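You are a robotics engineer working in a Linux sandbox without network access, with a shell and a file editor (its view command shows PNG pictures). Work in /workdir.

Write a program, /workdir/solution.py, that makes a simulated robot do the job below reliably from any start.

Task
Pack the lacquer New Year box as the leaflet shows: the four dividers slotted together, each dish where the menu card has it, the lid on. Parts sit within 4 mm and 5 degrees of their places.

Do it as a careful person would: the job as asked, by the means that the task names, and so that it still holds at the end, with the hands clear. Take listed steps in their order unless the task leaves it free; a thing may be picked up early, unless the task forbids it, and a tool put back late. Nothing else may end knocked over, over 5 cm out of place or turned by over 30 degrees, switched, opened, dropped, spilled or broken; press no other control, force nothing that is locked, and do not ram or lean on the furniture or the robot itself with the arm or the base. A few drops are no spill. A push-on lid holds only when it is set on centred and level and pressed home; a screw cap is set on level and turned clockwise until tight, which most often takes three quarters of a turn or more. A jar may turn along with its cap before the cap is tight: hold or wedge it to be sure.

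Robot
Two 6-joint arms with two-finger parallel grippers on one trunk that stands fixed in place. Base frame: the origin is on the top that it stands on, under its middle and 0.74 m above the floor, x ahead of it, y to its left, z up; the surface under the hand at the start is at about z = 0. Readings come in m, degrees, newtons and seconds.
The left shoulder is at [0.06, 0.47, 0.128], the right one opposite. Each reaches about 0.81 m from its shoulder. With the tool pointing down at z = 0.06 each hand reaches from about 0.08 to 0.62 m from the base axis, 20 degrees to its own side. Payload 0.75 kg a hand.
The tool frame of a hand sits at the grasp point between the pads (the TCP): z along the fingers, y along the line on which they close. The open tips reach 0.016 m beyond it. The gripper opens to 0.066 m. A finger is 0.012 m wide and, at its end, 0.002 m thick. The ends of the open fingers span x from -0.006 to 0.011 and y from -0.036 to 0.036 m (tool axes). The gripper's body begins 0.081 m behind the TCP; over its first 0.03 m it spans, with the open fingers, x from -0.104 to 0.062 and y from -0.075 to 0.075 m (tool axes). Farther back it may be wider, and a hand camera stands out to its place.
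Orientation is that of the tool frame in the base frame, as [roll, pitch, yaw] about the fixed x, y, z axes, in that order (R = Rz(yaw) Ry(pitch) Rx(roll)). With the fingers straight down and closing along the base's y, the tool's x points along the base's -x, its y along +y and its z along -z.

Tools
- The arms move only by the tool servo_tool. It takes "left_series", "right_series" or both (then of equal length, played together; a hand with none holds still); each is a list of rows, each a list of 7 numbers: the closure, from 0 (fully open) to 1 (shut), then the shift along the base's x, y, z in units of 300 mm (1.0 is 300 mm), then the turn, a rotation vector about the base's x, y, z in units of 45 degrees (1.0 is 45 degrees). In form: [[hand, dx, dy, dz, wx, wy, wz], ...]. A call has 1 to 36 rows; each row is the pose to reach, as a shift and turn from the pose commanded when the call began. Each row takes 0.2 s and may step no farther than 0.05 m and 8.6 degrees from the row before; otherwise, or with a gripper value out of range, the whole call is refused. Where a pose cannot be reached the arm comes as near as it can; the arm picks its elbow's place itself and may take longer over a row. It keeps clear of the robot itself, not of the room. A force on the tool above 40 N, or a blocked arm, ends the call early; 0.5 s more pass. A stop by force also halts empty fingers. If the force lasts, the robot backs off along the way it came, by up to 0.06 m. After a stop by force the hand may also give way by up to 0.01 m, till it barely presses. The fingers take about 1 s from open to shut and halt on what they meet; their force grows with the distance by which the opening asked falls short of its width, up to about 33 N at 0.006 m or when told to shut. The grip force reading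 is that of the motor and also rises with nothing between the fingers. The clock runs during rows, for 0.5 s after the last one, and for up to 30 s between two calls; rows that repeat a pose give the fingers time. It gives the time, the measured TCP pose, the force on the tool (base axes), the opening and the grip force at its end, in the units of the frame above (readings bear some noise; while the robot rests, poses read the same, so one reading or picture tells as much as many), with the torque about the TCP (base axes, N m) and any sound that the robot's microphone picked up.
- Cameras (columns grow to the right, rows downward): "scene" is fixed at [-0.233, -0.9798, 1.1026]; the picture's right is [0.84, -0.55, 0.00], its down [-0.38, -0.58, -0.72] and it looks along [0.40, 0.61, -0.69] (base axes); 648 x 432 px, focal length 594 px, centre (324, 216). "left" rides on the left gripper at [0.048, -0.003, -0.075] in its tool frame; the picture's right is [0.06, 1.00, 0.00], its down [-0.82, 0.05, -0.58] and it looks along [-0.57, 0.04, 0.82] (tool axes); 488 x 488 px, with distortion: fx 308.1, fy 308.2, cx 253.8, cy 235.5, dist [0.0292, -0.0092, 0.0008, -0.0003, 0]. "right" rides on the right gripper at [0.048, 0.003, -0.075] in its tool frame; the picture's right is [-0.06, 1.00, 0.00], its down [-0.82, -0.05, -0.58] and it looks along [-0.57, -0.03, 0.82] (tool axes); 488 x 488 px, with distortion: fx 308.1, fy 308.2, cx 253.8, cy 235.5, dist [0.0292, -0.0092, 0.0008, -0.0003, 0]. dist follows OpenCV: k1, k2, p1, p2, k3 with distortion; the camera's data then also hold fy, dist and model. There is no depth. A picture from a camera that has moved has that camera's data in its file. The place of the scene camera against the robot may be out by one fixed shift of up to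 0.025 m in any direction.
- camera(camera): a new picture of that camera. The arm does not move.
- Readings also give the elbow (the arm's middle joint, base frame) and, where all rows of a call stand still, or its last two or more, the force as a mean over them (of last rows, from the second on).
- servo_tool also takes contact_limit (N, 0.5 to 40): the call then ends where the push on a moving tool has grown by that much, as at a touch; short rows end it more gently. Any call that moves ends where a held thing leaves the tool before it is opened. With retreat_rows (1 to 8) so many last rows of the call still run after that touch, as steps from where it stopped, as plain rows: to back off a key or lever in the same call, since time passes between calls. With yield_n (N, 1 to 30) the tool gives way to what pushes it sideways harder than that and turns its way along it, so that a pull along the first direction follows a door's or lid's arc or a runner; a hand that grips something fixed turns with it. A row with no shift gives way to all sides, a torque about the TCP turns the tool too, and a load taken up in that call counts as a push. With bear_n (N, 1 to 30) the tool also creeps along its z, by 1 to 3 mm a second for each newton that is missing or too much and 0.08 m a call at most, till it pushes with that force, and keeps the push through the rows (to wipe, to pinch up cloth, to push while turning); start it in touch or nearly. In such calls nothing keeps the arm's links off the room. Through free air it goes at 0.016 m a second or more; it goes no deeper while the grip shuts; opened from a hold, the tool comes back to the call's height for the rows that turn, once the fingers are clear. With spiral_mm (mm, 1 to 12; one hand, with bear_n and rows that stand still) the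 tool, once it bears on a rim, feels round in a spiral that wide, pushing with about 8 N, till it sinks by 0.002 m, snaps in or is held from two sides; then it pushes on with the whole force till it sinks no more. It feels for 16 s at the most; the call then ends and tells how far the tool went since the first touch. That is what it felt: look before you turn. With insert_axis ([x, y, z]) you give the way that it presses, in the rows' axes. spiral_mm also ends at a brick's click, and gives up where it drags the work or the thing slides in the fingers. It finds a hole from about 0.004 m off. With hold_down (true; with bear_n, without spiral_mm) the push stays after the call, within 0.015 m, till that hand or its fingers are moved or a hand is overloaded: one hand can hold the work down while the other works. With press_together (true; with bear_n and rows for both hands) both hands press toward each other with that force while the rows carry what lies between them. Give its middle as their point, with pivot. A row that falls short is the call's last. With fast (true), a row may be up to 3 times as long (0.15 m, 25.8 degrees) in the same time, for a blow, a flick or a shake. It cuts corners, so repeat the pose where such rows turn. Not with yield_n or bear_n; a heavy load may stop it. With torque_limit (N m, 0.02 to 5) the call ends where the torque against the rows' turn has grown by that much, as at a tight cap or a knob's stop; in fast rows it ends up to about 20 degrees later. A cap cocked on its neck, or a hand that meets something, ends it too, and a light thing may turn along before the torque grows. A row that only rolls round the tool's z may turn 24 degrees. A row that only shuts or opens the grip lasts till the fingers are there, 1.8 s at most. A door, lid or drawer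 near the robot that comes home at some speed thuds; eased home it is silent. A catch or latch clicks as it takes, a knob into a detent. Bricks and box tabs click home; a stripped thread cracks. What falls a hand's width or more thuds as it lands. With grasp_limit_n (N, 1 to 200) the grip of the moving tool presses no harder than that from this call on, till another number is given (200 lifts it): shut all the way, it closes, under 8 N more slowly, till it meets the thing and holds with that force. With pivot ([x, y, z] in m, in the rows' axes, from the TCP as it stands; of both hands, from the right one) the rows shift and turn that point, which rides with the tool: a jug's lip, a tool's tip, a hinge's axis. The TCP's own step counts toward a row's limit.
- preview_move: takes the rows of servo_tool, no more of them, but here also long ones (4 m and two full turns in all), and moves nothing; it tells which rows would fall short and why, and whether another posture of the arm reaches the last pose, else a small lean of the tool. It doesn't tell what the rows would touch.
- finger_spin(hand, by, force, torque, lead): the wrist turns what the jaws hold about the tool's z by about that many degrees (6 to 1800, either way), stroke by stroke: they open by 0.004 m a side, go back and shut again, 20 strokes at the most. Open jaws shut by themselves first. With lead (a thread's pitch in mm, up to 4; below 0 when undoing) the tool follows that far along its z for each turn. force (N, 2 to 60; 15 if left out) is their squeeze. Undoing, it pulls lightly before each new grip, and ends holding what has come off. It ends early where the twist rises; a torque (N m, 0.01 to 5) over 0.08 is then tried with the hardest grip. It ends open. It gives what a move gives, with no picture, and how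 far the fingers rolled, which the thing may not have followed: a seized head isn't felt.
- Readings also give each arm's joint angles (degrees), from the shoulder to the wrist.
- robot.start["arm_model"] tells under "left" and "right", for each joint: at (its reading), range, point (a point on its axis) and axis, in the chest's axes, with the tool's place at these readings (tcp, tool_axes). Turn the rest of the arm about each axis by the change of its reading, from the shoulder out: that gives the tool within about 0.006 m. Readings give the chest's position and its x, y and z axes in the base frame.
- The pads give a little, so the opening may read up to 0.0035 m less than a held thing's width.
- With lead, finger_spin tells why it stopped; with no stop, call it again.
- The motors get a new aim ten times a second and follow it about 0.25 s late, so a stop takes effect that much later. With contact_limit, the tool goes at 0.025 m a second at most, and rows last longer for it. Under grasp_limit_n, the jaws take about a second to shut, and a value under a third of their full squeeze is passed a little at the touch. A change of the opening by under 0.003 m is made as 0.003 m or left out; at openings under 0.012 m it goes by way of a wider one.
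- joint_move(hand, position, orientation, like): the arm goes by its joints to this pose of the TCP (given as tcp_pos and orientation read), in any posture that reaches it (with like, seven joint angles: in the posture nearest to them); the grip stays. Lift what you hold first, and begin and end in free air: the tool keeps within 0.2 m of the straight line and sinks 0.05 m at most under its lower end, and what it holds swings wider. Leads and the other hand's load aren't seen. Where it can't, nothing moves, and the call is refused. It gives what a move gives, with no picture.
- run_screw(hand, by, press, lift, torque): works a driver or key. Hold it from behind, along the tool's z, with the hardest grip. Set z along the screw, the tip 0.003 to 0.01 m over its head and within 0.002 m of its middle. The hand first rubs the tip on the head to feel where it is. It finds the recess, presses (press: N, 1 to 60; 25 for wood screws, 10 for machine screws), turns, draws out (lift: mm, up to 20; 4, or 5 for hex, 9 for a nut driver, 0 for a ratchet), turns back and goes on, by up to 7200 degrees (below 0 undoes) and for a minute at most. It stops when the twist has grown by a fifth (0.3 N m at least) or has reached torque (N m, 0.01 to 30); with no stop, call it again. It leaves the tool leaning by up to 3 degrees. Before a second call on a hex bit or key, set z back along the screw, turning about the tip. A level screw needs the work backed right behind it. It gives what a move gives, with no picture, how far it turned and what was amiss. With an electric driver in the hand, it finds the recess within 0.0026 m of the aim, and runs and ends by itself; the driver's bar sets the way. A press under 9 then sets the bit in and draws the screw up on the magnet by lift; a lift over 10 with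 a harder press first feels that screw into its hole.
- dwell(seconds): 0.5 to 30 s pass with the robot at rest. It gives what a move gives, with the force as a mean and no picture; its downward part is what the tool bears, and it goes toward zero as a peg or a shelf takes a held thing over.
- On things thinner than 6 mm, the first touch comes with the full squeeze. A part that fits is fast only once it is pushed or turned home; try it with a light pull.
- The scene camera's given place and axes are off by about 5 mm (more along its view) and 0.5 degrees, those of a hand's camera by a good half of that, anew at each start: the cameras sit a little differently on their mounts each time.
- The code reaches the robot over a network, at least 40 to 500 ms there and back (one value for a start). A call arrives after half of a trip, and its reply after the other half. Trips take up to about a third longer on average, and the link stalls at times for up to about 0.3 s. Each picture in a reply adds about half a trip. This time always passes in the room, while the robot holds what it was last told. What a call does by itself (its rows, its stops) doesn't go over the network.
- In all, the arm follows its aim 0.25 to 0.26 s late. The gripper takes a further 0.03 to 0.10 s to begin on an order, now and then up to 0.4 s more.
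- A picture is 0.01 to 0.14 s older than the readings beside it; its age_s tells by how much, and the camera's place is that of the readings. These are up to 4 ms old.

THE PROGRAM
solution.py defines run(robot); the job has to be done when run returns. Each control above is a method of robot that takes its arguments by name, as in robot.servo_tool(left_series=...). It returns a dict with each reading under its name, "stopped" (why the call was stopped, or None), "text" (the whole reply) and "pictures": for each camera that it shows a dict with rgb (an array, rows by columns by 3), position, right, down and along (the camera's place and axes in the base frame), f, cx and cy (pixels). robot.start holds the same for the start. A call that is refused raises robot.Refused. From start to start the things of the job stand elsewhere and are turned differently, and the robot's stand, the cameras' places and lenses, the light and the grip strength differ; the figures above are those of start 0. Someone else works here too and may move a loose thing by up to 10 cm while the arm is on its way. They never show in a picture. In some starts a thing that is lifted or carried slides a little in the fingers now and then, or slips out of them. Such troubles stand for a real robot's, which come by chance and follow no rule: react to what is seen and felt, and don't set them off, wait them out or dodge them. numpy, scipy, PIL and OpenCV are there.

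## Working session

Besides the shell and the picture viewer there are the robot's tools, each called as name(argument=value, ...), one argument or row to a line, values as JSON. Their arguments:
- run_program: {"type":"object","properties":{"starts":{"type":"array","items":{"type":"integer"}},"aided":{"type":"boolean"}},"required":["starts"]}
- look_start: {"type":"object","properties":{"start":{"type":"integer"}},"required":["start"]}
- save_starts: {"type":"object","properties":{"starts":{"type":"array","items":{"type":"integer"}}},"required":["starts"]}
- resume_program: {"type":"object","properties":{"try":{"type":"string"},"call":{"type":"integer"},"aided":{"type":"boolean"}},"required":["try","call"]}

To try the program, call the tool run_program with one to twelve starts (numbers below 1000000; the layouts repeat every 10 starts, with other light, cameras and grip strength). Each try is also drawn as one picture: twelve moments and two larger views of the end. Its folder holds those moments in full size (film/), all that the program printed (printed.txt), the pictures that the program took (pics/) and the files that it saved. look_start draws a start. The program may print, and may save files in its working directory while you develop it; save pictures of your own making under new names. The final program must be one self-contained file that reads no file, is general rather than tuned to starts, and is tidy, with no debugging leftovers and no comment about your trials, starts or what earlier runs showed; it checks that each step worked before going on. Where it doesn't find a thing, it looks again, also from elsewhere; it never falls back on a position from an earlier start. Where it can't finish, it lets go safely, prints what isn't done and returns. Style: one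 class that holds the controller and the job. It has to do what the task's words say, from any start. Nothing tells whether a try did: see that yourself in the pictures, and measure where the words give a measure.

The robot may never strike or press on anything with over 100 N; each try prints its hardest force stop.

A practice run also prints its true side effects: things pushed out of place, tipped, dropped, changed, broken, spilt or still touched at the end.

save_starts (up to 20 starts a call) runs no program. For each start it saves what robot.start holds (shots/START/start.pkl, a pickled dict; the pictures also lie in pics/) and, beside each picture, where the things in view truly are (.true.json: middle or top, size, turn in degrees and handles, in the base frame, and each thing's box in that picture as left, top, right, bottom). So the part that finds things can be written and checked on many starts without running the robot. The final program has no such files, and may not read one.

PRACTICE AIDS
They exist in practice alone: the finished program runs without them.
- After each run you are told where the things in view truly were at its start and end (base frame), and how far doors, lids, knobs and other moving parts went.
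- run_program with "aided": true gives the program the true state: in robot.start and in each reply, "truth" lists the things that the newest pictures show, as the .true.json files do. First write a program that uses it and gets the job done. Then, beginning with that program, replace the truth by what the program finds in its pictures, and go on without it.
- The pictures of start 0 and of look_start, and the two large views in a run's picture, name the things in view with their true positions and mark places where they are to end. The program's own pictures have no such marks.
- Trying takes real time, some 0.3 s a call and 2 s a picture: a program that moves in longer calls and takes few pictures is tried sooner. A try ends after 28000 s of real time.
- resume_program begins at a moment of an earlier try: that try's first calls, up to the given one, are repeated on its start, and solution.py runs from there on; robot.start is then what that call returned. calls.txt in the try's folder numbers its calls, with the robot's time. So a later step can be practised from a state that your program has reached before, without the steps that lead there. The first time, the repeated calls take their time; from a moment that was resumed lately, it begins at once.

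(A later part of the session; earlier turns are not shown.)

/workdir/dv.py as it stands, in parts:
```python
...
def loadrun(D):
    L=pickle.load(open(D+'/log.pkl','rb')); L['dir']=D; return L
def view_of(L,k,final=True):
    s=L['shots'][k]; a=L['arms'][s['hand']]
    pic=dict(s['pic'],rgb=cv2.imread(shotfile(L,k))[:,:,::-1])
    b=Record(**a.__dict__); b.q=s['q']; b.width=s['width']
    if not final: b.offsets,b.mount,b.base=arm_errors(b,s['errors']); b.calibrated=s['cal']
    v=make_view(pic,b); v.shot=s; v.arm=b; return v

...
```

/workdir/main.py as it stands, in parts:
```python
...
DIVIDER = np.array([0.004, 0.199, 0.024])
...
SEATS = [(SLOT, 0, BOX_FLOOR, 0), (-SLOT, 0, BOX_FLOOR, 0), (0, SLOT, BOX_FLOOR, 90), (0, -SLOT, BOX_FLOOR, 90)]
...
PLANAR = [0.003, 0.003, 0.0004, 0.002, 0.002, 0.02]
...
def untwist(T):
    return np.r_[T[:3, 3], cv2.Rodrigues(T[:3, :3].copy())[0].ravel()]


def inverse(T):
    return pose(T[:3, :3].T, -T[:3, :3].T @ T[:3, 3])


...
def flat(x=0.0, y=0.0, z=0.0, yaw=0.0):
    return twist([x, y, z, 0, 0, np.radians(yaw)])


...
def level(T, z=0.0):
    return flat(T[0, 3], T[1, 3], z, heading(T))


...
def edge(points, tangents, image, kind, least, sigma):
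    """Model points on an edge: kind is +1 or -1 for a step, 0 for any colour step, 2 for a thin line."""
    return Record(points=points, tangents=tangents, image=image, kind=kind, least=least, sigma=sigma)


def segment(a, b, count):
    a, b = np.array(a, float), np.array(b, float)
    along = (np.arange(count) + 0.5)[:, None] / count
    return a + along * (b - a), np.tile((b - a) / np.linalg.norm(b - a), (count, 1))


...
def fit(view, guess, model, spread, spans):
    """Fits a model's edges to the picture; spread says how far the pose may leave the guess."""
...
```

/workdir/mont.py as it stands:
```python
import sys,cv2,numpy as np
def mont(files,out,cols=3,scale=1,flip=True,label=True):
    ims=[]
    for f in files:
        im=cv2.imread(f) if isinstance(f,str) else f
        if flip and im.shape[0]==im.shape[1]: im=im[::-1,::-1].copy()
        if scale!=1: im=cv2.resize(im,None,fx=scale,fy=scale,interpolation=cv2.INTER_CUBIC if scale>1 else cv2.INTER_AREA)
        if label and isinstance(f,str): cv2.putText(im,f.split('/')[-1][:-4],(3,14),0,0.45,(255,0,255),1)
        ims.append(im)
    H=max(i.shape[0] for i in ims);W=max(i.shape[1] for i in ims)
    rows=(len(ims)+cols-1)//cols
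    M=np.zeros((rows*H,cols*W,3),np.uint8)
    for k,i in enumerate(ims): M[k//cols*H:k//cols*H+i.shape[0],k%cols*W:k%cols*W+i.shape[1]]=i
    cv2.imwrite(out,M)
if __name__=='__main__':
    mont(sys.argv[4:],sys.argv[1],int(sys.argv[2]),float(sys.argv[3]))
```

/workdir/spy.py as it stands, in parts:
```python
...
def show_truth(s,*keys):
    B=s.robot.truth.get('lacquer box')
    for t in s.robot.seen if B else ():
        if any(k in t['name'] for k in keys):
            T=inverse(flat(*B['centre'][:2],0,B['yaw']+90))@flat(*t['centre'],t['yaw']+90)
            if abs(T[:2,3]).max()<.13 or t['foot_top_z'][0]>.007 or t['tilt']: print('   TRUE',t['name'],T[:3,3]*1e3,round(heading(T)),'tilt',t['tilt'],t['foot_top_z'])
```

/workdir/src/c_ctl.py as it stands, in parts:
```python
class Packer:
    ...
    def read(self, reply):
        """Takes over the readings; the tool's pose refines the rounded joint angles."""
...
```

run_program(
  starts=[40,41,42,43,44,46,48,49],
  aided=true,
)

```text
start 40: the program ran to its end; ended at 1326 s after 1109 calls; force stops 0; side effects: none; picture: runs/020_start40/film.png
truly, at the start (base frame, m): lacquer box middle [0.39, -0.14, 0.026], turned -83.0 degrees; gold divider middle [0.118, -0.308, 0.017], turned -63.0 degrees; black divider middle [0.172, -0.281, 0.017], turned -63.0 degrees; gold divider middle [0.145, -0.294, 0.017], turned -63.0 degrees; black divider middle [0.199, -0.267, 0.017], turned -63.0 degrees; bean dish middle [0.351, 0.03, 0.019], turned -87.0 degrees; chestnut dish middle [0.242, 0.242, 0.019], turned -28.0 degrees; pea dish middle [0.482, 0.114, 0.019], turned -2.0 degrees; fish cake dish middle [0.21, -0.08, 0.019], turned -3.0 degrees; prawn dish middle [0.453, 0.201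, 0.019], turned 78.0 degrees; omelette dish middle [0.158, 0.117, 0.019], turned 112.0 degrees; kelp dish middle [0.43, 0.028, 0.019], turned 140.0 degrees; lotus root dish middle [0.369, 0.208, 0.019], turned -171.0 degrees; roe dish middle [0.239, 0.039, 0.019], turned -161.0 degrees; lacquer lid middle [0.454, -0.435, 0.018], turned -81.0 degrees; divider rack middle [0.158, -0.287, 0.008], turned -63.0 degrees
truly, at the end (base frame, m): lacquer box middle [0.393, -0.137, 0.026], turned -83.0 degrees; gold divider middle [0.427, -0.134, 0.018], turned -83.0 degrees; black divider middle [0.389, -0.104, 0.018], turned -173.0 degrees; gold divider middle [0.359, -0.142, 0.018], turned -83.0 degrees; black divider middle [0.397, -0.172, 0.018], turned -173.0 degrees; bean dish middle [0.317, -0.08, 0.025], turned -12.0 degrees; chestnut dish middle [0.326, -0.146, 0.025], turned 32.0 degrees; pea dish middle [0.335, -0.213, 0.025], turned 58.0 degrees; fish cake dish middle [0.385, -0.071, 0.025], turned -18.0 degrees; prawn dish middle [0.393, -0.137, 0.025], turned 63.0 degrees; omelette dish middle [0.403, -0.205, 0.025], turned -8.0 degrees; lotus root dish middle [0.461, -0.127, 0.025], turned 144.0 degrees; roe dish middle [0.469, -0.196, 0.025], turned 79.0 degrees; lacquer lid middle [0.394, -0.138, 0.064], turned -83.0 degrees; spinner nut middle [0.237, 0.45, 0.013], turned -90.0 degrees; oil cup middle [0.307, 0.49, 0.015], turned -90.0 degrees

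start 41: the program ran to its end; ended at 1297 s after 1025 calls; force stops 0; side effects: none; picture: runs/020_start41/film.png
truly, at the start (base frame, m): lacquer box middle [0.357, -0.151, 0.026], turned -108.0 degrees; gold divider middle [0.203, -0.424, 0.017], turned -102.0 degrees; black divider middle [0.262, -0.437, 0.017], turned -102.0 degrees; gold divider middle [0.233, -0.43, 0.017], turned -102.0 degrees; black divider middle [0.291, -0.443, 0.017], turned -102.0 degrees; bean dish middle [0.34, 0.022, 0.019], turned -88.0 degrees; chestnut dish middle [0.215, 0.229, 0.019], turned -71.0 degrees; pea dish middle [0.467, 0.127, 0.019], turned 6.0 degrees; fish cake dish middle [0.156, -0.027, 0.019], turned 37.0 degrees; prawn dish middle [0.447, 0.241, 0.019], turned 54.0 degrees; omelette dish middle [0.248, 0.032, 0.019], turned 76.0 degrees; kelp dish middle [0.435, 0.05, 0.019], turned 158.0 degrees; lotus root dish middle [0.362, 0.242, 0.019], turned 165.0 degrees; roe dish middle [0.247, 0.137, 0.019], turned -111.0 degrees; lacquer lid middle [0.457, -0.42, 0.018], turned -93.0 degrees; leaflet middle [0.617, 0.009, 0.133], turned -93.0 degrees
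truly, at the end (base frame, m): lacquer box middle [0.358, -0.15, 0.026], turned -108.0 degrees; gold divider middle [0.391, -0.16, 0.018], turned 72.0 degrees; black divider middle [0.369, -0.117, 0.018], turned 162.0 degrees; gold divider middle [0.327, -0.139, 0.018], turned -108.0 degrees; black divider middle [0.349, -0.181, 0.018], turned 162.0 degrees; bean dish middle [0.315, -0.063, 0.025], turned -44.0 degrees; chestnut dish middle [0.293, -0.131, 0.025], turned -27.0 degrees; pea dish middle [0.275, -0.193, 0.025], turned 51.0 degrees; fish cake dish middle [0.38, -0.084, 0.025], turned -8.0 degrees; prawn dish middle [0.359, -0.149, 0.025], turned 24.0 degrees; omelette dish middle [0.338, -0.214, 0.025], turned -44.0 degrees; kelp dish middle [0.443, -0.105, 0.025], turned 113.0 degrees; lotus root dish middle [0.422, -0.171, 0.025], turned 74.0 degrees; roe dish middle [0.401, -0.233, 0.025], turned 84.0 degrees; lacquer lid middle [0.358, -0.15, 0.064], turned -108.0 degrees; divider rack middle [0.248, -0.434, 0.008], turned -102.0 degrees

start 42: the program ran to its end; ended at 572 s after 377 calls; force stops 0; side effects: none; picture: runs/020_start42/film.png
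truly, at the start (base frame, m): lacquer box middle [0.387, -0.134, 0.026], turned -78.0 degrees; gold divider middle [0.188, -0.426, 0.017], turned -95.0 degrees; black divider middle [0.248, -0.431, 0.017], turned -95.0 degrees; gold divider middle [0.218, -0.429, 0.017], turned -95.0 degrees; black divider middle [0.278, -0.434, 0.017], turned -95.0 degrees; bean dish middle [0.34, 0.034, 0.019], turned -101.0 degrees; chestnut dish middle [0.25, 0.229, 0.019], turned -88.0 degrees; pea dish middle [0.448, 0.12, 0.019], turned -26.0 degrees; fish cake dish middle [0.213, 0.04, 0.019], turned 4.0 degrees; prawn dish middle [0.423, 0.214, 0.019], turned 81.0 degrees; omelette dish middle [0.18, 0.113, 0.019], turned 77.0 degrees; kelp dish middle [0.48, 0.041, 0.019], turned 141.0 degrees; lotus root dish middle [0.341, 0.214, 0.019], turned -145.0 degrees; roe dish middle [0.318, 0.119, 0.019], turned -142.0 degrees; lacquer lid middle [0.445, -0.441, 0.018], turned -89.0 degrees; divider rack middle [0.233, -0.43, 0.008], turned -95.0 degrees
truly, at the end (base frame, m): lacquer box middle [0.388, -0.134, 0.026], turned -78.0 degrees; gold divider middle [0.421, -0.127, 0.018], turned -78.0 degrees; black divider middle [0.38, -0.101, 0.018], turned -169.0 degrees; gold divider middle [0.354, -0.141, 0.018], turned -78.0 degrees; black divider middle [0.279, -0.434, 0.017], turned -95.0 degrees; bean dish middle [0.34, 0.034, 0.019], turned -101.0 degrees; chestnut dish middle [0.25, 0.229, 0.019], turned -88.0 degrees; pea dish middle [0.448, 0.12, 0.019], turned -26.0 degrees; fish cake dish middle [0.213, 0.04, 0.019], turned 4.0 degrees; prawn dish middle [0.423, 0.214, 0.019], turned 81.0 degrees; omelette dish middle [0.18, 0.113, 0.019], turned 77.0 degrees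; kelp dish middle [0.48, 0.041, 0.019], turned 141.0 degrees; lotus root dish middle [0.341, 0.214, 0.019], turned -145.0 degrees; roe dish middle [0.318, 0.119, 0.019], turned -142.0 degrees; lacquer lid middle [0.445, -0.441, 0.018], turned -89.0 degrees; divider rack middle [0.234, -0.43, 0.008], turned -95.0 degrees

start 43: the program ran to its end; ended at 1014 s after 874 calls; force stops 0; side effects: none; picture: runs/020_start43/film.png
truly, at the start (base frame, m): lacquer box middle [0.329, -0.163, 0.026], turned -80.0 degrees; gold divider middle [0.194, -0.443, 0.017], turned -81.0 degrees; black divider middle [0.254, -0.434, 0.017], turned -81.0 degrees; gold divider middle [0.224, -0.438, 0.017], turned -81.0 degrees; black divider middle [0.283, -0.429, 0.017], turned -81.0 degrees; bean dish middle [0.354, 0.048, 0.019], turned -74.0 degrees; chestnut dish middle [0.173, 0.148, 0.019], turned -31.0 degrees; pea dish middle [0.436, 0.117, 0.019], turned -5.0 degrees; fish cake dish middle [0.204, 0.008, 0.019], turned 65.0 degrees; prawn dish middle [0.421, 0.193, 0.019], turned 81.0 degrees; omelette dish middle [0.272, 0.084, 0.019], turned 93.0 degrees; kelp dish middle [0.433, 0.02, 0.019], turned 155.0 degrees; lotus root dish middle [0.256, 0.156, 0.019], turned -158.0 degrees; roe dish middle [0.347, 0.125, 0.019], turned -130.0 degrees; lacquer lid middle [0.45, -0.441, 0.018], turned -98.0 degrees; leaflet middle [0.603, 0.039, 0.133], turned -82.0 degrees
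truly, at the end (base frame, m): lacquer box middle [0.33, -0.162, 0.026], turned -80.0 degrees; gold divider middle [0.363, -0.156, 0.018], turned -80.0 degrees; black divider middle [0.324, -0.129, 0.018], turned -170.0 degrees; gold divider middle [0.297, -0.168, 0.018], turned -80.0 degrees; black divider middle [0.336, -0.196, 0.018], turned -170.0 degrees; bean dish middle [0.252, -0.108, 0.025], turned 16.0 degrees; pea dish middle [0.278, -0.239, 0.025], turned 159.0 degrees; fish cake dish middle [0.319, -0.095, 0.025], turned 49.0 degrees; prawn dish middle [0.33, -0.163, 0.025], turned 35.0 degrees; omelette dish middle [0.342, -0.227, 0.025], turned -16.0 degrees; kelp dish middle [0.386, -0.083, 0.025], turned 155.0 degrees; lotus root dish middle [0.398, -0.149, 0.025], turned 171.0 degrees; roe dish middle [0.409, -0.217, 0.025], turned 94.0 degrees; lacquer lid middle [0.331, -0.161, 0.064], turned -80.0 degrees; divider rack middle [0.239, -0.436, 0.008], turned -81.0 degrees; spinner nut middle [0.237, 0.45, 0.013], turned -90.0 degrees

start 44: the program ran to its end; ended at 2066 s after 1277 calls; force stops 0; side effects: none; picture: runs/020_start44/film.png
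truly, at the start (base frame, m): lacquer box middle [0.32, -0.134, 0.026], turned -93.0 degrees; gold divider middle [0.194, -0.446, 0.017], turned -81.0 degrees; black divider middle [0.253, -0.437, 0.017], turned -81.0 degrees; gold divider middle [0.224, -0.442, 0.017], turned -81.0 degrees; black divider middle [0.283, -0.433, 0.017], turned -81.0 degrees; bean dish middle [0.347, 0.031, 0.019], turned -96.0 degrees; chestnut dish middle [0.146, 0.208, 0.019], turned -67.0 degrees; pea dish middle [0.433, 0.117, 0.019], turned -4.0 degrees; fish cake dish middle [0.142, -0.018, 0.019], turned -2.0 degrees; prawn dish middle [0.527, 0.218, 0.019], turned 99.0 degrees; omelette dish middle [0.166, 0.084, 0.019], turned 139.0 degrees; kelp dish middle [0.43, 0.037, 0.019], turned 141.0 degrees; lotus root dish middle [0.256, 0.178, 0.019], turned -166.0 degrees; roe dish middle [0.334, 0.108, 0.019], turned -133.0 degrees; lacquer lid middle [0.46, -0.458, 0.018], turned -88.0 degrees; leaflet middle [0.622, -0.049, 0.133], turned -84.0 degrees
truly, at the end (base frame, m): lacquer box middle [0.325, -0.13, 0.026], turned -92.0 degrees; gold divider middle [0.359, -0.131, 0.018], turned 88.0 degrees; black divider middle [0.326, -0.096, 0.018], turned 177.0 degrees; gold divider middle [0.291, -0.128, 0.018], turned -92.0 degrees; black divider middle [0.324, -0.164, 0.018], turned 177.0 degrees; bean dish middle [0.347, 0.031, 0.019], turned -96.0 degrees; chestnut dish middle [0.146, 0.208, 0.019], turned -67.0 degrees; fish cake dish middle [0.329, -0.061, 0.025], turned -32.0 degrees; omelette dish middle [0.324, -0.198, 0.025], turned 19.0 degrees; kelp dish middle [0.395, -0.065, 0.025], turned 156.0 degrees; lotus root dish middle [0.393, -0.13, 0.025],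 turned 164.0 degrees; roe dish middle [0.391, -0.2, 0.025], turned 94.0 degrees; lacquer lid middle [0.46, -0.458, 0.018], turned -88.0 degrees; divider rack middle [0.241, -0.439, 0.008], turned -82.0 degrees; spinner nut middle [0.237, 0.45, 0.013], turned -90.0 degrees; oil cup middle [0.307, 0.49, 0.015], turned -90.0 degrees

start 46: the program ran to its end; ended at 1060 s after 872 calls; force stops 0; side effects: none; picture: runs/020_start46/film.png
truly, at the start (base frame, m): lacquer box middle [0.324, -0.166, 0.026], turned -81.0 degrees; gold divider middle [0.21, -0.421, 0.017], turned -88.0 degrees; black divider middle [0.27, -0.42, 0.017], turned -88.0 degrees; gold divider middle [0.24, -0.421, 0.017], turned -88.0 degrees; black divider middle [0.3, -0.419, 0.017], turned -88.0 degrees; bean dish middle [0.354, 0.03, 0.019], turned -77.0 degrees; chestnut dish middle [0.207, 0.219, 0.019], turned -88.0 degrees; pea dish middle [0.432, 0.141, 0.019], turned -3.0 degrees; fish cake dish middle [0.23, 0.019, 0.019], turned 24.0 degrees; prawn dish middle [0.432, 0.217, 0.019], turned 64.0 degrees; omelette dish middle [0.144, 0.049, 0.019], turned 146.0 degrees; kelp dish middle [0.426, 0.016, 0.019], turned 162.0 degrees; lotus root dish middle [0.309, 0.229, 0.019], turned 153.0 degrees; roe dish middle [0.279, 0.111, 0.019], turned -110.0 degrees; lacquer lid middle [0.461, -0.451, 0.018], turned -93.0 degrees; leaflet middle [0.597, 0.01, 0.133], turned -86.0 degrees
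truly, at the end (base frame, m): lacquer box middle [0.324, -0.166, 0.026], turned -81.0 degrees; gold divider middle [0.358, -0.161, 0.018], turned -81.0 degrees; black divider middle [0.319, -0.133, 0.018], turned -172.0 degrees; gold divider middle [0.29, -0.171, 0.018], turned -81.0 degrees; black divider middle [0.33, -0.199, 0.018], turned -171.0 degrees; bean dish middle [0.248, -0.11, 0.025], turned 13.0 degrees; chestnut dish middle [0.259, -0.175, 0.025], turned -9.0 degrees; pea dish middle [0.269, -0.243, 0.025], turned -93.0 degrees; fish cake dish middle [0.316, -0.098, 0.025], turned 9.0 degrees; prawn dish middle [0.325, -0.166, 0.025], turned -40.0 degrees; omelette dish middle [0.335, -0.233, 0.025], turned 26.0 degrees; kelp dish middle [0.381, -0.089, 0.025], turned 132.0 degrees; lotus root dish middle [0.391, -0.154, 0.025], turned 89.0 degrees; roe dish middle [0.401, -0.223, 0.025], turned 145.0 degrees; lacquer lid middle [0.324, -0.166, 0.064], turned -81.0 degrees; divider rack middle [0.255, -0.42, 0.008], turned -89.0 degrees

start 48: the program ran to its end; ended at 668 s after 375 calls; force stops 0; side effects: none; picture: runs/020_start48/film.png
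truly, at the start (base frame, m): lacquer box middle [0.38, -0.263, 0.026], turned -102.0 degrees; gold divider middle [0.195, -0.506, 0.017], turned -110.0 degrees; black divider middle [0.251, -0.526, 0.017], turned -110.0 degrees; gold divider middle [0.223, -0.516, 0.017], turned -110.0 degrees; black divider middle [0.279, -0.536, 0.017], turned -110.0 degrees; bean dish middle [0.359, -0.053, 0.019], turned -82.0 degrees; chestnut dish middle [0.152, 0.095, 0.019], turned -75.0 degrees; pea dish middle [0.438, 0.021, 0.019], turned -22.0 degrees; fish cake dish middle [0.172, -0.097, 0.019], turned 16.0 degrees; prawn dish middle [0.43, 0.143, 0.019], turned 87.0 degrees; omelette dish middle [0.269, 0.061, 0.019], turned 114.0 degrees; kelp dish middle [0.444, -0.069, 0.019], turned 170.0 degrees; lotus root dish middle [0.325, 0.154, 0.019], turned -173.0 degrees; roe dish middle [0.347, 0.036, 0.019], turned -129.0 degrees; lacquer lid middle [0.452, -0.51, 0.018], turned -90.0 degrees; leaflet middle [0.625, -0.163, 0.133], turned -92.0 degrees
truly, at the end (base frame, m): lacquer box middle [0.382, -0.262, 0.026], turned -102.0 degrees; gold divider middle [0.415, -0.269, 0.018], turned 78.0 degrees; black divider middle [0.389, -0.229, 0.018], turned 168.0 degrees; gold divider middle [0.349, -0.255, 0.018], turned -102.0 degrees; black divider middle [0.28, -0.536, 0.017], turned -110.0 degrees; bean dish middle [0.359, -0.053, 0.019], turned -82.0 degrees; chestnut dish middle [0.152, 0.095, 0.019], turned -75.0 degrees; pea dish middle [0.438, 0.021, 0.019], turned -22.0 degrees; fish cake dish middle [0.172, -0.097, 0.019], turned 16.0 degrees; prawn dish middle [0.43, 0.143, 0.019], turned 87.0 degrees; omelette dish middle [0.269, 0.061, 0.019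], turned 114.0 degrees; kelp dish middle [0.444, -0.069, 0.019], turned 170.0 degrees; lotus root dish middle [0.325, 0.154, 0.019], turned -173.0 degrees; roe dish middle [0.347, 0.036, 0.019], turned -129.0 degrees; lacquer lid middle [0.452, -0.51, 0.018], turned -90.0 degrees; spinner nut middle [0.237, 0.35, 0.013], turned -90.0 degrees

start 49: the program ran to its end; ended at 1171 s after 1007 calls; force stops 0; side effects: none; picture: runs/020_start49/film.png
truly, at the start (base frame, m): lacquer box middle [0.392, -0.146, 0.026], turned -103.0 degrees; gold divider middle [0.182, -0.447, 0.017], turned -91.0 degrees; black divider middle [0.242, -0.448, 0.017], turned -91.0 degrees; gold divider middle [0.212, -0.447, 0.017], turned -91.0 degrees; black divider middle [0.272, -0.448, 0.017], turned -91.0 degrees; bean dish middle [0.337, 0.029, 0.019], turned -98.0 degrees; chestnut dish middle [0.273, 0.242, 0.019], turned -75.0 degrees; pea dish middle [0.427, 0.133, 0.019], turned -10.0 degrees; fish cake dish middle [0.175, -0.057, 0.019], turned 61.0 degrees; prawn dish middle [0.427, 0.256, 0.019], turned 67.0 degrees; omelette dish middle [0.18, 0.114, 0.019], turned 111.0 degrees; kelp dish middle [0.47, 0.038, 0.019], turned 166.0 degrees; lotus root dish middle [0.348, 0.235, 0.019], turned -176.0 degrees; roe dish middle [0.292, 0.158, 0.019], turned -126.0 degrees; lacquer lid middle [0.441, -0.446, 0.018], turned -87.0 degrees; leaflet middle [0.64, -0.063, 0.133], turned -88.0 degrees
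truly, at the end (base frame, m): lacquer box middle [0.392, -0.146, 0.026], turned -103.0 degrees; gold divider middle [0.426, -0.153, 0.018], turned 77.0 degrees; black divider middle [0.4, -0.112, 0.018], turned 167.0 degrees; gold divider middle [0.36, -0.138, 0.018], turned -103.0 degrees; black divider middle [0.386, -0.178, 0.018], turned 167.0 degrees; bean dish middle [0.343, -0.066, 0.025], turned -52.0 degrees; chestnut dish middle [0.328, -0.132, 0.025], turned -46.0 degrees; pea dish middle [0.314, -0.196, 0.025], turned -100.0 degrees; fish cake dish middle [0.407, -0.08, 0.025], turned 16.0 degrees; prawn dish middle [0.394, -0.145, 0.025], turned 38.0 degrees; omelette dish middle [0.378, -0.213, 0.025], turned -24.0 degrees; kelp dish middle [0.474, -0.095, 0.025], turned 90.0 degrees; lotus root dish middle [0.458, -0.16, 0.025], turned 109.0 degrees; roe dish middle [0.444, -0.226, 0.025], turned 84.0 degrees; lacquer lid middle [0.393, -0.145, 0.064], turned -103.0 degrees; divider rack middle [0.229, -0.448, 0.008], turned -91.0 degrees
```

```bash
cd /workdir; for d in runs/020_start4*; do echo == $d; grep -E "TROUBLE|Stopped|NOTE|MOVED|Traceback|Error|WALL" $d/out.txt | cut -c1-170 | head -14; done
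```

```text
== runs/020_start40
249 TROUBLE a divider is not down in its guides
315 TROUBLE the roe dish is not where it was
1022 TROUBLE a dish has shifted in its cell
WALL 1116.972725391388
== runs/020_start41
243 TROUBLE a divider is not down in its guides
314 TROUBLE the roe dish is not where it was
WALL 1067.0805389881134
== runs/020_start42
187 TROUBLE a divider is not down in its guides
225 TROUBLE a divider is not down in its guides
262 TROUBLE a divider is not down in its guides
304 TROUBLE a divider is not down in its guides
342 TROUBLE a divider is not down in its guides
376 TROUBLE a divider is not down in its guides
Stopped: a divider is not down in its guides. Not done: fit divider 3, fit divider 4, fill cell 3 of the menu card, fill cell 2 of the menu card, fill cell 1 of the menu 
WALL 452.898802280426
== runs/020_start43
NOTE 362 ['stopped in row 5 (left hand): the held thing left the tool; the commanded pose is now the measured one']
362 TROUBLE a part slipped out of the left hand
WALL 864.7992322444916
== runs/020_start44
156 TROUBLE a divider is not down in its guides
245 TROUBLE a divider is not down in its guides
335 TROUBLE a divider is not down in its guides
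369 TROUBLE a divider is not down in its guides
403 TROUBLE a divider is not down in its guides
445 TROUBLE a divider is not down in its guides
483 TROUBLE a divider is not down in its guides
736 TROUBLE the kelp dish is not where it was
1166 TROUBLE the chestnut dish was not found
1188 TROUBLE the chestnut dish was not found
1210 TROUBLE the chestnut dish was not found
1232 TROUBLE the chestnut dish was not found
1254 TROUBLE the chestnut dish was not found
1276 TROUBLE the chestnut dish was not found
== runs/020_start46
WALL 882.5802867412567
== runs/020_start48
185 TROUBLE a divider is not down in its guides
220 TROUBLE a divider is not down in its guides
254 TROUBLE a divider is not down in its guides
297 TROUBLE a divider is not down in its guides
340 TROUBLE a divider is not down in its guides
374 TROUBLE a divider is not down in its guides
Stopped: a divider is not down in its guides. Not done: fit divider 3, fit divider 4, fill cell 3 of the menu card, fill cell 2 of the menu card, fill cell 1 of the menu 
WALL 512.4671127796173
== runs/020_start49
258 TROUBLE a divider is not down in its guides
293 TROUBLE a divider is not down in its guides
WALL 984.4018931388855
```

```bash
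cd /workdir; python3 ev.py runs/020_start4* 2>&1 | cut -c1-150 | head -70
```

```text
== runs/020_start40
   315 MOVED roe dish since 300: [239.  39.  19.] -> [188.  28.  19.] tilt 0 yaw -161.0->-161.0
== runs/020_start41
   228 SLIDE r black divider [ 0.01 -0.64  0.23] tilt 4 w 3.2
   264 SLIDE r black divider [0. 0. 0.] tilt 4 w 3.2
   314 MOVED roe dish since 308: [247. 137.  19.] -> [316. 167.  19.] tilt 0 yaw -111.0->-110.0
== runs/020_start42
== runs/020_start43
== runs/020_start44
   141 SLIDE r gold divider [ 0.68 -0.31 -0.59] tilt 7 w 3.2
   170 SLIDE r gold divider [0. 0. 0.] tilt 7 w 3.0
   736 MOVED kelp dish since 720: [430.  37.  19.] -> [384.  72.  19.] tilt 0 yaw 141.0->141.0
== runs/020_start46
   332 SLIDE l lotus root dish [ 2.38 -1.8   0.59] tilt 0 w 44.9
   489 SLIDE l prawn dish [3.34 0.1  1.13] tilt 0 w 44.9
   499 SLIDE l prawn dish [3.93 0.93 0.02] tilt 0 w 44.9
== runs/020_start48
== runs/020_start49
```

```bash
cd /workdir; for d in runs/020_start4*; do echo == $d; grep -E "seated|MARK [3-6] " $d/out.txt | awk '/MARK/{print "  <"$2;next}{printf "[%s %s %.2f %.1f %.1f] ",$1,$3,$4,$5,$6}END{print ""}' | cut -c1-260; done; ls runs/020_start42/s18*.png runs/020_start48/s18*
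```

```text
== runs/020_start40
[76 67 0.84 0.8 -0.3]   <3
[126 67 0.84 0.3 -0.0]   <4
[185 18 0.23 -0.1 -0.8] [187 17 0.21 1.8 1.9] [190 38 0.47 0.1 -0.7]   <5
[244 29 0.36 0.8 1.6] [246 17 0.21 0.9 2.0] [249 35 0.44 -1.2 -0.8] [278 32 0.40 1.1 1.6] [280 21 0.26 1.3 1.5] [283 39 0.49 -0.7 -0.9]   <6

== runs/020_start41
[75 68 0.85 0.8 -0.2]   <3
[125 68 0.85 -0.3 -0.2]   <4
[177 16 0.20 0.0 -0.5] [179 17 0.21 0.1 -0.1] [182 39 0.49 0.3 -0.3]   <5
[238 13 0.16 0.1 -0.9] [240 27 0.34 -0.3 -1.3] [243 7 0.09 0.4 -1.7] [284 18 0.23 -0.1 -0.2] [286 17 0.21 0.5 0.0] [289 39 0.49 0.8 -0.0]   <6

== runs/020_start42
[84 71 0.89 0.7 -0.1]   <3
[135 67 0.84 0.3 0.1]   <4
[182 18 0.23 -1.5 -2.3] [184 11 0.14 0.3 0.2] [187 35 0.44 0.9 -0.1] [220 5 0.06 -1.0 -1.9] [222 16 0.20 0.3 -2.3] [225 33 0.41 1.4 -2.3] [257 6 0.07 -1.7 -2.1] [259 19 0.24 0.5 -2.3] [262 29 0.36 0.8 -2.1] [299 10 0.12 -0.5 -2.0] [301 27 0.34 1.9 1.8] [304 33
== runs/020_start43
[91 70 0.88 0.7 0.2]   <3
[140 67 0.84 -0.1 0.2]   <4
[185 18 0.23 -1.6 -2.6] [187 18 0.23 0.6 0.1] [190 50 0.62 0.4 0.0]   <5
[242 20 0.25 -2.1 -2.1] [244 25 0.31 1.8 2.5] [247 45 0.56 -0.2 0.2]   <6

== runs/020_start44
[97 72 0.90 1.3 0.0]   <3
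[151 18 0.23 1.2 -0.3] [153 13 0.16 -0.1 1.9] [156 15 0.19 0.2 -3.3] [185 70 0.88 -0.2 0.4]   <4
[240 16 0.20 -1.6 -1.4] [242 18 0.23 0.7 -0.6] [245 34 0.42 1.0 -0.4] [279 38 0.47 -2.2 0.1]   <5
[330 22 0.28 -2.0 -2.0] [332 20 0.25 -0.1 -0.9] [335 36 0.45 0.3 -0.9] [364 26 0.33 -1.9 -2.3] [366 14 0.17 0.3 0.1] [369 32 0.40 0.5 0.1] [398 27 0.34 -1.8 -2.8] [400 26 0.33 2.1 2.2] [403 36 0.45 -0.2 -0.2] [440 25 0.31 -2.1 -2.7] [442 15 0.19 1.5 1.8] [445 

== runs/020_start46
[78 68 0.85 1.2 -0.1]   <3
[133 66 0.82 0.2 0.1]   <4
[183 21 0.26 0.2 -1.1] [185 19 0.24 -0.1 -0.9] [188 39 0.49 0.2 -0.8]   <5
[236 21 0.26 -0.0 -1.1] [238 16 0.20 -0.2 -0.5] [241 37 0.46 0.1 -0.7]   <6

== runs/020_start48
[82 62 0.78 0.8 -0.1]   <3
[133 65 0.81 0.1 -0.4]   <4
[180 14 0.17 0.3 -0.4] [182 16 0.20 0.4 0.1] [185 21 0.26 0.4 -0.1] [215 19 0.24 0.5 -1.6] [217 18 0.23 0.9 -1.0] [220 25 0.31 0.7 -1.4] [249 15 0.19 -1.0 -2.1] [251 10 0.12 1.0 0.8] [254 25 0.31 0.2 -0.1] [292 9 0.11 -1.0 0.2] [294 17 0.21 0.7 -1.5] [297 20 0
== runs/020_start49
[100 69 0.86 1.3 0.3]   <3
[149 67 0.84 0.1 0.1]   <4
[201 12 0.15 0.3 0.0] [203 17 0.21 0.5 0.7] [206 54 0.68 0.3 0.4]   <5
[253 21 0.26 -1.5 -2.7] [255 17 0.21 0.8 0.6] [258 36 0.45 0.5 0.2] [288 21 0.26 -1.5 -2.7] [290 16 0.20 0.7 0.8] [293 36 0.45 0.6 0.1] [331 18 0.23 -2.0 -3.0] [333 18 0.23 0.6 0.5] [336 39 0.49 0.5 0.1]   <6

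runs/020_start42/s180_r.png
runs/020_start42/s182_r.png
runs/020_start42/s184_r.png
runs/020_start42/s187_r.png
runs/020_start42/s189_r.png
runs/020_start48/s180_r.png
runs/020_start48/s182_r.png
runs/020_start48/s185_r.png
runs/020_start48/s187_r.png
```

```bash
cd /workdir; python3 mont.py v/a.png 3 1 runs/020_start48/s18{0,2,5}_r.png runs/020_start44/s151_r.png runs/020_start41/s238_r.png runs/020_start41/s284_r.png; ls runs/020_start44/s11[5-9]* runs/020_start44/s1[01][0-9][0-9]* | tail -32 | xargs -n1 basename | tr '\n' ' '
```

```text
s1166_r.png s1169_l.png s1169_l.png s1171_l.png s1171_l.png s1173_l.png s1173_l.png s1175_l.png s1175_l.png s1177_l.png s1177_l.png s1179_l.png s1179_l.png s1181_l.png s1181_l.png s1183_l.png s1183_l.png s1185_l.png s1185_l.png s1188_r.png s1188_r.png s1191_l.png s1191_l.png s1193_l.png s1193_l.png s1195_l.png s1195_l.png s1197_l.png s1197_l.png s1199_l.png s1199_l.png s119_r.png 
```

View /workdir/v/a.png

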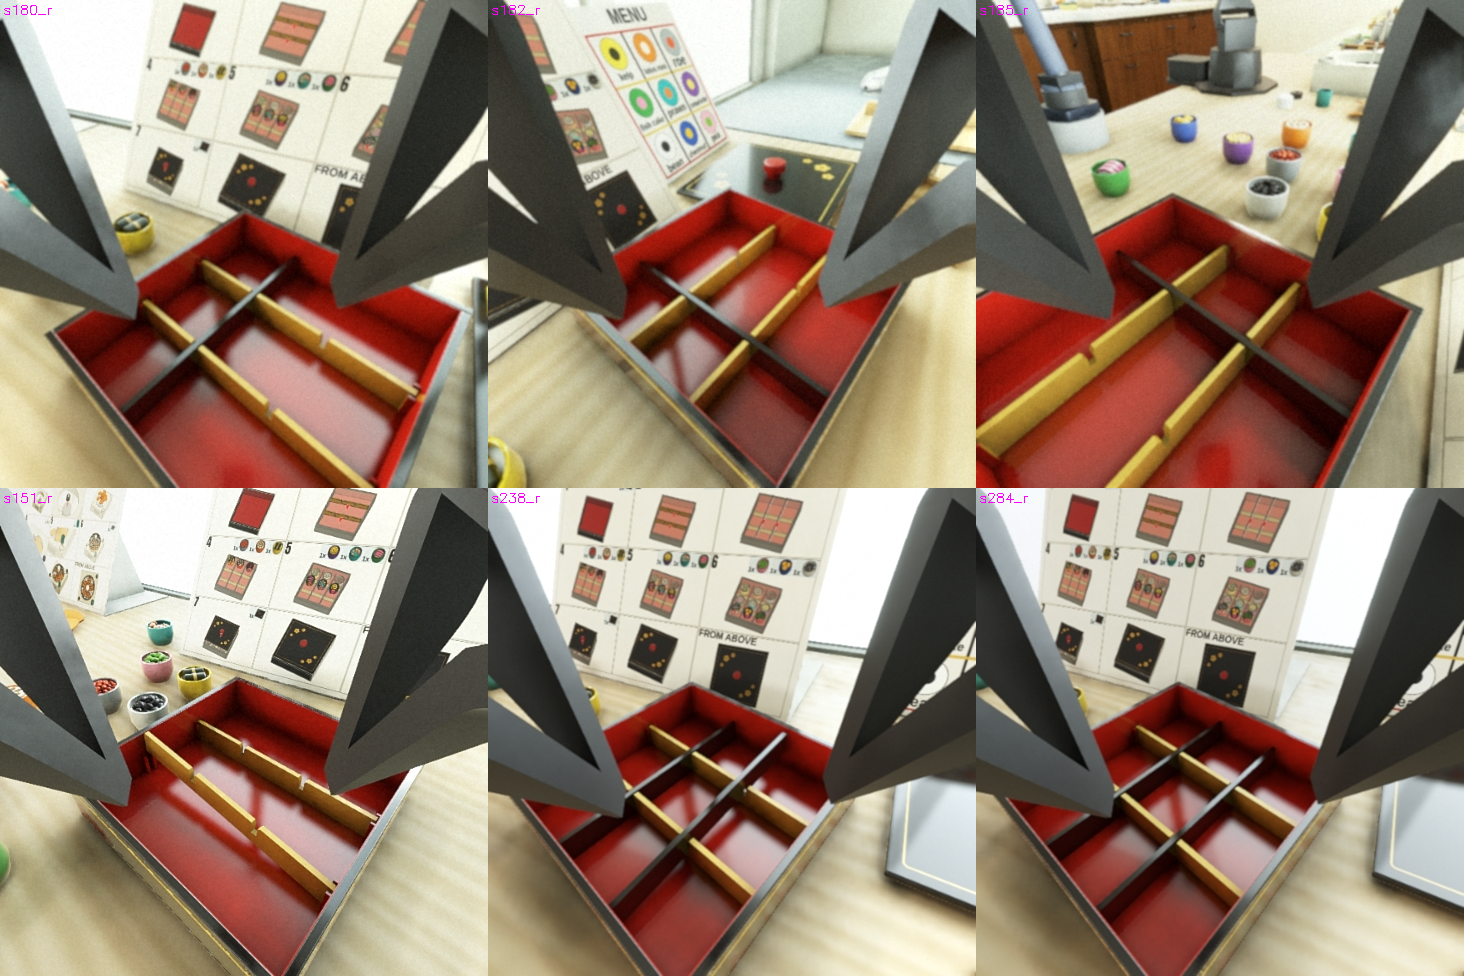

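```bash
cd /workdir; cat > an25.py <<'E'
from dv import *
import re
def outline(view, eye, span):
    side=-np.sign(eye[0]); x,y,z=DIVIDER*[.5,.5,1]
    return [edge(*segment([side*x,side*(end-1)*y/2,z],[side*x,side*(end+1)*y/2,z],20),-view.redness,1,0.08,0.4) for end in (1,-1)]
for D in sorted(glob.glob('runs/020_start4*')):
    L=loadrun(D); lines=open(D+'/out.txt').read().split('\n'); num=0; out=[]
    ck={k:pickle.load(open(D+'/ck_%s.pkl'%('survey' if k==2 else k),'rb'))[1] for k in range(2,7) if glob.glob(D+'/ck_%s.pkl'%('survey' if k==2 else k))}
    idx={s['n']:k for k,s in enumerate(L['shots'])}; seen=0
    for l in lines:
        m=re.match(r'MARK (\d+)',l)
        if m: num=int(m[1])-2; out.append('|'); seen=0
        m=re.match(r'(\d+) seated',l)
        if m and seen<6:
            seen+=1
            v=view_of(L,idx[int(m[1])]); box=ck[num+2]['box']
            f=fit(v,box,box_edges,PLANAR,(6,3,2,2)); box=level(f.pose)
            seat=box@flat(*SEATS[num]); f=fit(v,seat,outline,[0.002,1e-4,1e-4,1e-3,1e-3,0.02],(5,3,2))
            x,*_,t=untwist(inverse(seat)@f.pose)
            bad=any('divider' in t['name'] and t['foot_top_z'][1]>.033 for t in v.shot['truth'])
            out.append('%s%d/%.2f/%.1f'%('BAD' if bad else '',f.count,f.share,(abs(x)+.1*abs(t))*1e3))
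    print(D[-2:],' '.join(out))
E
python3 an25.py; python3 mont.py v/a.png 3 1 runs/020_start44/s11{69,71,73,77,83,85}_l.png
```

```text
40 | | 30/0.75/1.9 | 32/0.80/0.4 | 31/0.78/0.7 29/0.72/2.9 33/0.82/0.6 | 31/0.78/0.9 32/0.80/2.8 33/0.82/1.4 28/0.70/0.5 31/0.78/2.7 33/0.82/1.3 | | | | | | | | | | | |
41 | | 10/0.25/2.5 | 19/0.47/1.2 | 27/0.68/1.4 28/0.70/2.6 31/0.78/0.3 | BAD7/0.17/6.7 BAD19/0.47/5.1 BAD7/0.17/4.2 26/0.65/2.4 26/0.65/1.7 27/0.68/0.5 | | | | | | | | | | | |
42 | | 16/0.40/1.4 | 25/0.62/1.0 | 36/0.90/1.7 30/0.75/1.4 35/0.88/0.5 34/0.85/2.9 30/0.75/3.4 33/0.82/2.5
43 | | 14/0.35/1.5 | 12/0.30/0.8 | 28/0.70/1.9 31/0.78/1.6 36/0.90/0.4 | 25/0.62/1.4 24/0.60/2.2 29/0.72/1.3 | | | | | | | | | | | |
44 | | 15/0.38/2.4 | BAD0/0.00/0.0 BAD6/0.15/2.2 BAD3/0.07/2.4 17/0.42/0.5 | 33/0.82/1.3 33/0.82/1.5 34/0.85/0.9 31/0.78/2.2 | 35/0.88/1.2 34/0.85/2.1 33/0.82/0.3 32/0.80/2.4 36/0.90/0.9 35/0.88/1.0 | | | | | | | |
46 | | 24/0.60/2.3 | 28/0.70/0.6 | 27/0.68/0.7 27/0.68/1.9 35/0.88/1.1 | 32/0.80/0.7 33/0.82/2.1 34/0.85/0.6 | | | | | | | | | | | |
48 | | 11/0.28/2.9 | 14/0.35/2.2 | 27/0.68/1.5 26/0.65/1.8 29/0.72/0.7 26/0.65/1.9 27/0.68/2.4 34/0.85/2.3
49 | | 13/0.33/1.8 | 16/0.40/0.8 | 30/0.75/1.2 31/0.78/1.0 36/0.90/0.5 | 28/0.70/2.1 34/0.85/0.6 34/0.85/0.7 29/0.72/2.0 32/0.80/0.8 37/0.93/0.6 | | | | | | | | | | | |
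```

View /workdir/v/a.png

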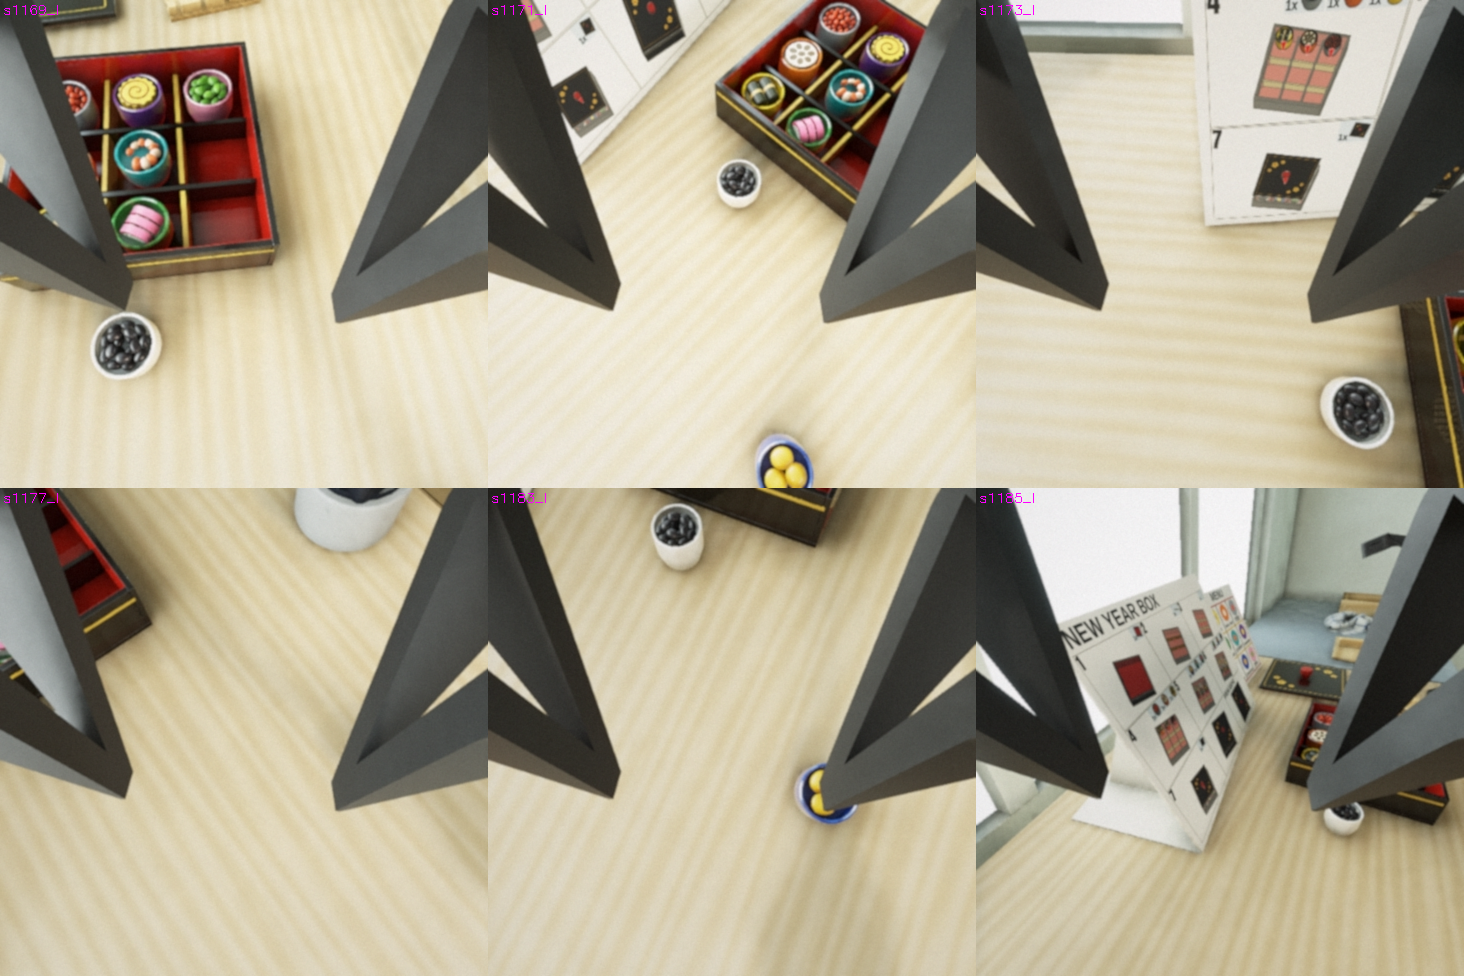

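```bash
cd /workdir; grep -E "MARK" runs/020_start44/out.txt | awk '{printf "%s:%s ",$2,$(NF-1)}'; echo; sed -n '/MARK 14/,/MARK 16/p' runs/020_start40/out.txt | grep -v -E "settle|approach" | cut -c1-130 | head -50; sed -n '/MARK 2 /,/MARK 4/p' runs/020_start44/out.txt | cut -c1-130
```

```text
1:23 2:25 3:97 4:185 5:279 6:522 7:637 8:720 9:848 10:897 11:1014 12:1058 13:1143 
MARK 14 fill cell 8 of the menu card 949 t=1179
979 plan bean right [0.34 0.04] [ 0.31 -0.07] -25 (68, 8.2) (143, 3.2)
983 see bean 0.8228 1.1337 1.1337 [ 0.55 -0.55]
985 see bean 0.7959 0.9597 0.9597 [-0.02 -0.15]
990 see bean 0.78 0.8723 0.8723 [-0.13  0.23]
991 width 0.0449
1010 lower -0.003 [-0.13  0.54 -2.63  0.65  1.    1.5 ]
1016 see bean 0.8778 1.045 1.045 [ 0.15 -0.57]
1020 track box 132 0.8516 [-0.09  0.07  0.28]
MARK 15 fill cell 7 of the menu card 1020 t=1235
1022 track box 132 0.8516 [ 0.29  0.12 -0.28]
1022 see roe
1022 see lotus root 0.9117 2.6342 2.6342 [3.08 0.92]
1022 see kelp 0.9145 1.9211 1.9211 [0.08 0.15]
1022 see omelette 0.927 2.4466 2.4466 [ 1.64 -1.03]
1022 see prawn 0.9419 4.8097 4.8097 [-0.12  0.34]
1022 see fish cake 0.9 0.8984 0.8984 [ 0.53 -0.71]
1022 see pea
1022 see chestnut 0.9419 1.7177 1.7177 [ 0.04 -0.73]
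1022 see bean
1022 TROUBLE a dish has shifted in its cell
1030 plan lotus root right [ 0.45 -0.12] [ 0.45 -0.12] -15 (38, 0.7) (38, 2.0)
1034 see lotus root 0.9027 3.7489 3.7489 [-0.97 -0.9 ]
1036 see lotus root 0.8568 4.1747 4.1747 [-0.11  0.14]
1041 see lotus root 0.7139 4.1052 4.1052 [-0.08 -0.17]
1042 width 0.0446
1057 lower -0.003 [-0.34 -1.09 -2.94  2.19  3.42 -2.82]
1063 see lotus root 0.897 3.6421 3.6421 [0.91 0.9 ]
1067 track box 122 0.7871 [-0.24 -0.28 -0.07]
1069 track box 133 0.8581 [ 0.2   0.11 -0.76]
1069 see roe
1069 see kelp 0.8962 1.7362 1.7362 [-0.27 -0.13]
1069 see omelette 0.9258 2.5386 2.5386 [ 1.53 -1.  ]
1069 see prawn 0.9454 4.8327 4.8327 [-0.18  0.28]
1069 see fish cake 0.9096 0.8878 0.8878 [ 0.36 -1.03]
1069 see pea
1069 see chestnut 0.9426 1.8491 1.8491 [ 0.11 -0.84]
1069 see bean
1069 see lotus root 0.8769 2.5645 2.5645 [1.47 1.54]
MARK 16 check the dishes 1069 t=1277
MARK 2 read the menu card 25 t=58
27 track box 135 0.8491 [-0.27 -0.43 -0.45]
29 rack 0.6287 [ 0.24 -0.43] 9.0
32 divider 72 0.9 -0.0035 1.8276 [ 0.21 -3.5   0.01 -0.    0.   20.17]
47 grip 0.0455 -79.8443 [ 0.09 -0.49 -0.87]
54 settle 3 [ 0.22 -0.18  0.25  3.   -4.36 -1.56]
55 settle 0 [-0.25 -0.55  0.03 -1.07  0.03  1.19]
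56 width 0.003
60 bottom 0
65 settle 0 [ 0.05 -0.55 -0.06  2.64 -5.07  4.5 ]
69 settle 3 [-0.89 -0.44  0.06 -1.55  1.54  3.69]
74 approach [ 0.78  0.16 -1.25 -1.37 -2.34  2.8 ]
78 approach [-0.51  0.24 -0.51  0.3   1.52  0.05]
86 lower -0.004 [-0.73 -0.11 -3.51 -1.08  7.79 -3.12]
95 track box 147 0.913 [ 0.41 -0.29 -2.96]
97 seated 72 0.9 1.2966 0.0086
MARK 3 fit divider 1 97 t=164
   TRUE gold divider [34.01  0.78 18.  ] -180 tilt 0 [0.006, 0.03]
99 track box 141 0.8868 [ 0.3   0.04 -0.67]
102 divider 72 0.9 0.0003 1.8546 [ 0.02  0.25  0.01 -0.   -0.    0.13]
104 grip 0.004 100.163 [ 0.  0. -1.]
107 settle 0 [ -0.11   0.16   1.15   3.87 -12.42  -4.96]
111 settle 3 [ 1.46  0.59  0.47  1.07 -5.86 -1.41]
112 width 0.003
116 bottom 0
120 settle 0 [-0.66  0.45  0.11  1.28 -3.57 -2.28]
124 settle 3 [-0.08  0.55  0.26  2.97 -3.24 -1.16]
129 approach [-0.26  0.09  0.59 -0.26  1.64  2.9 ]
134 lower 0.008 [-0.47 -0.5  -3.24 -0.56  4.2   2.42]
135 lower 0.0062 [-0.54 -0.52 -5.04 -9.65  0.32 13.18]
136 lower 0.0063 [-0.52 -0.55 -4.88 -5.72  7.72 -9.55]
137 lower 0.0062 [  1.36   0.35  -5.   -10.06   1.32   4.33]
138 lower 0.0062 [-2.67 -1.61 -4.98 -8.34 11.18  2.74]
139 lower 0.0061 [  0.05  -2.7   -4.9  -14.97   2.28  18.58]
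140 lower 0.0061 [ -1.59   1.26  -5.04  -5.34   9.21 -14.65]
149 track box 145 0.8896 [0.05 0.15 0.89]
151 seated 18 0.225 1.2453 -0.2917
153 seated 13 0.1625 -0.1117 1.9398
156 seated 15 0.1875 0.2436 -3.316
156 TROUBLE a divider is not down in its guides
158 track box 144 0.9057 [-0.03  0.12 -0.63]
164 settle 2 [-0.79  0.9   0.86  1.14  0.   -1.93]
168 approach [-0.34  0.13 -0.82 -2.6  -1.36 -3.16]
169 width 0.003
172 lower 0.005 [ 0.33 -0.25 -5.59 -2.24  5.37  0.32]
175 lower -0.004 [ 0.76 -0.38 -3.76  0.99  1.67  5.72]
183 track box 138 0.8625 [ 0.09  0.03 -0.03]
185 seated 70 0.875 -0.1832 0.4487
MARK 4 fit divider 2 185 t=312
```

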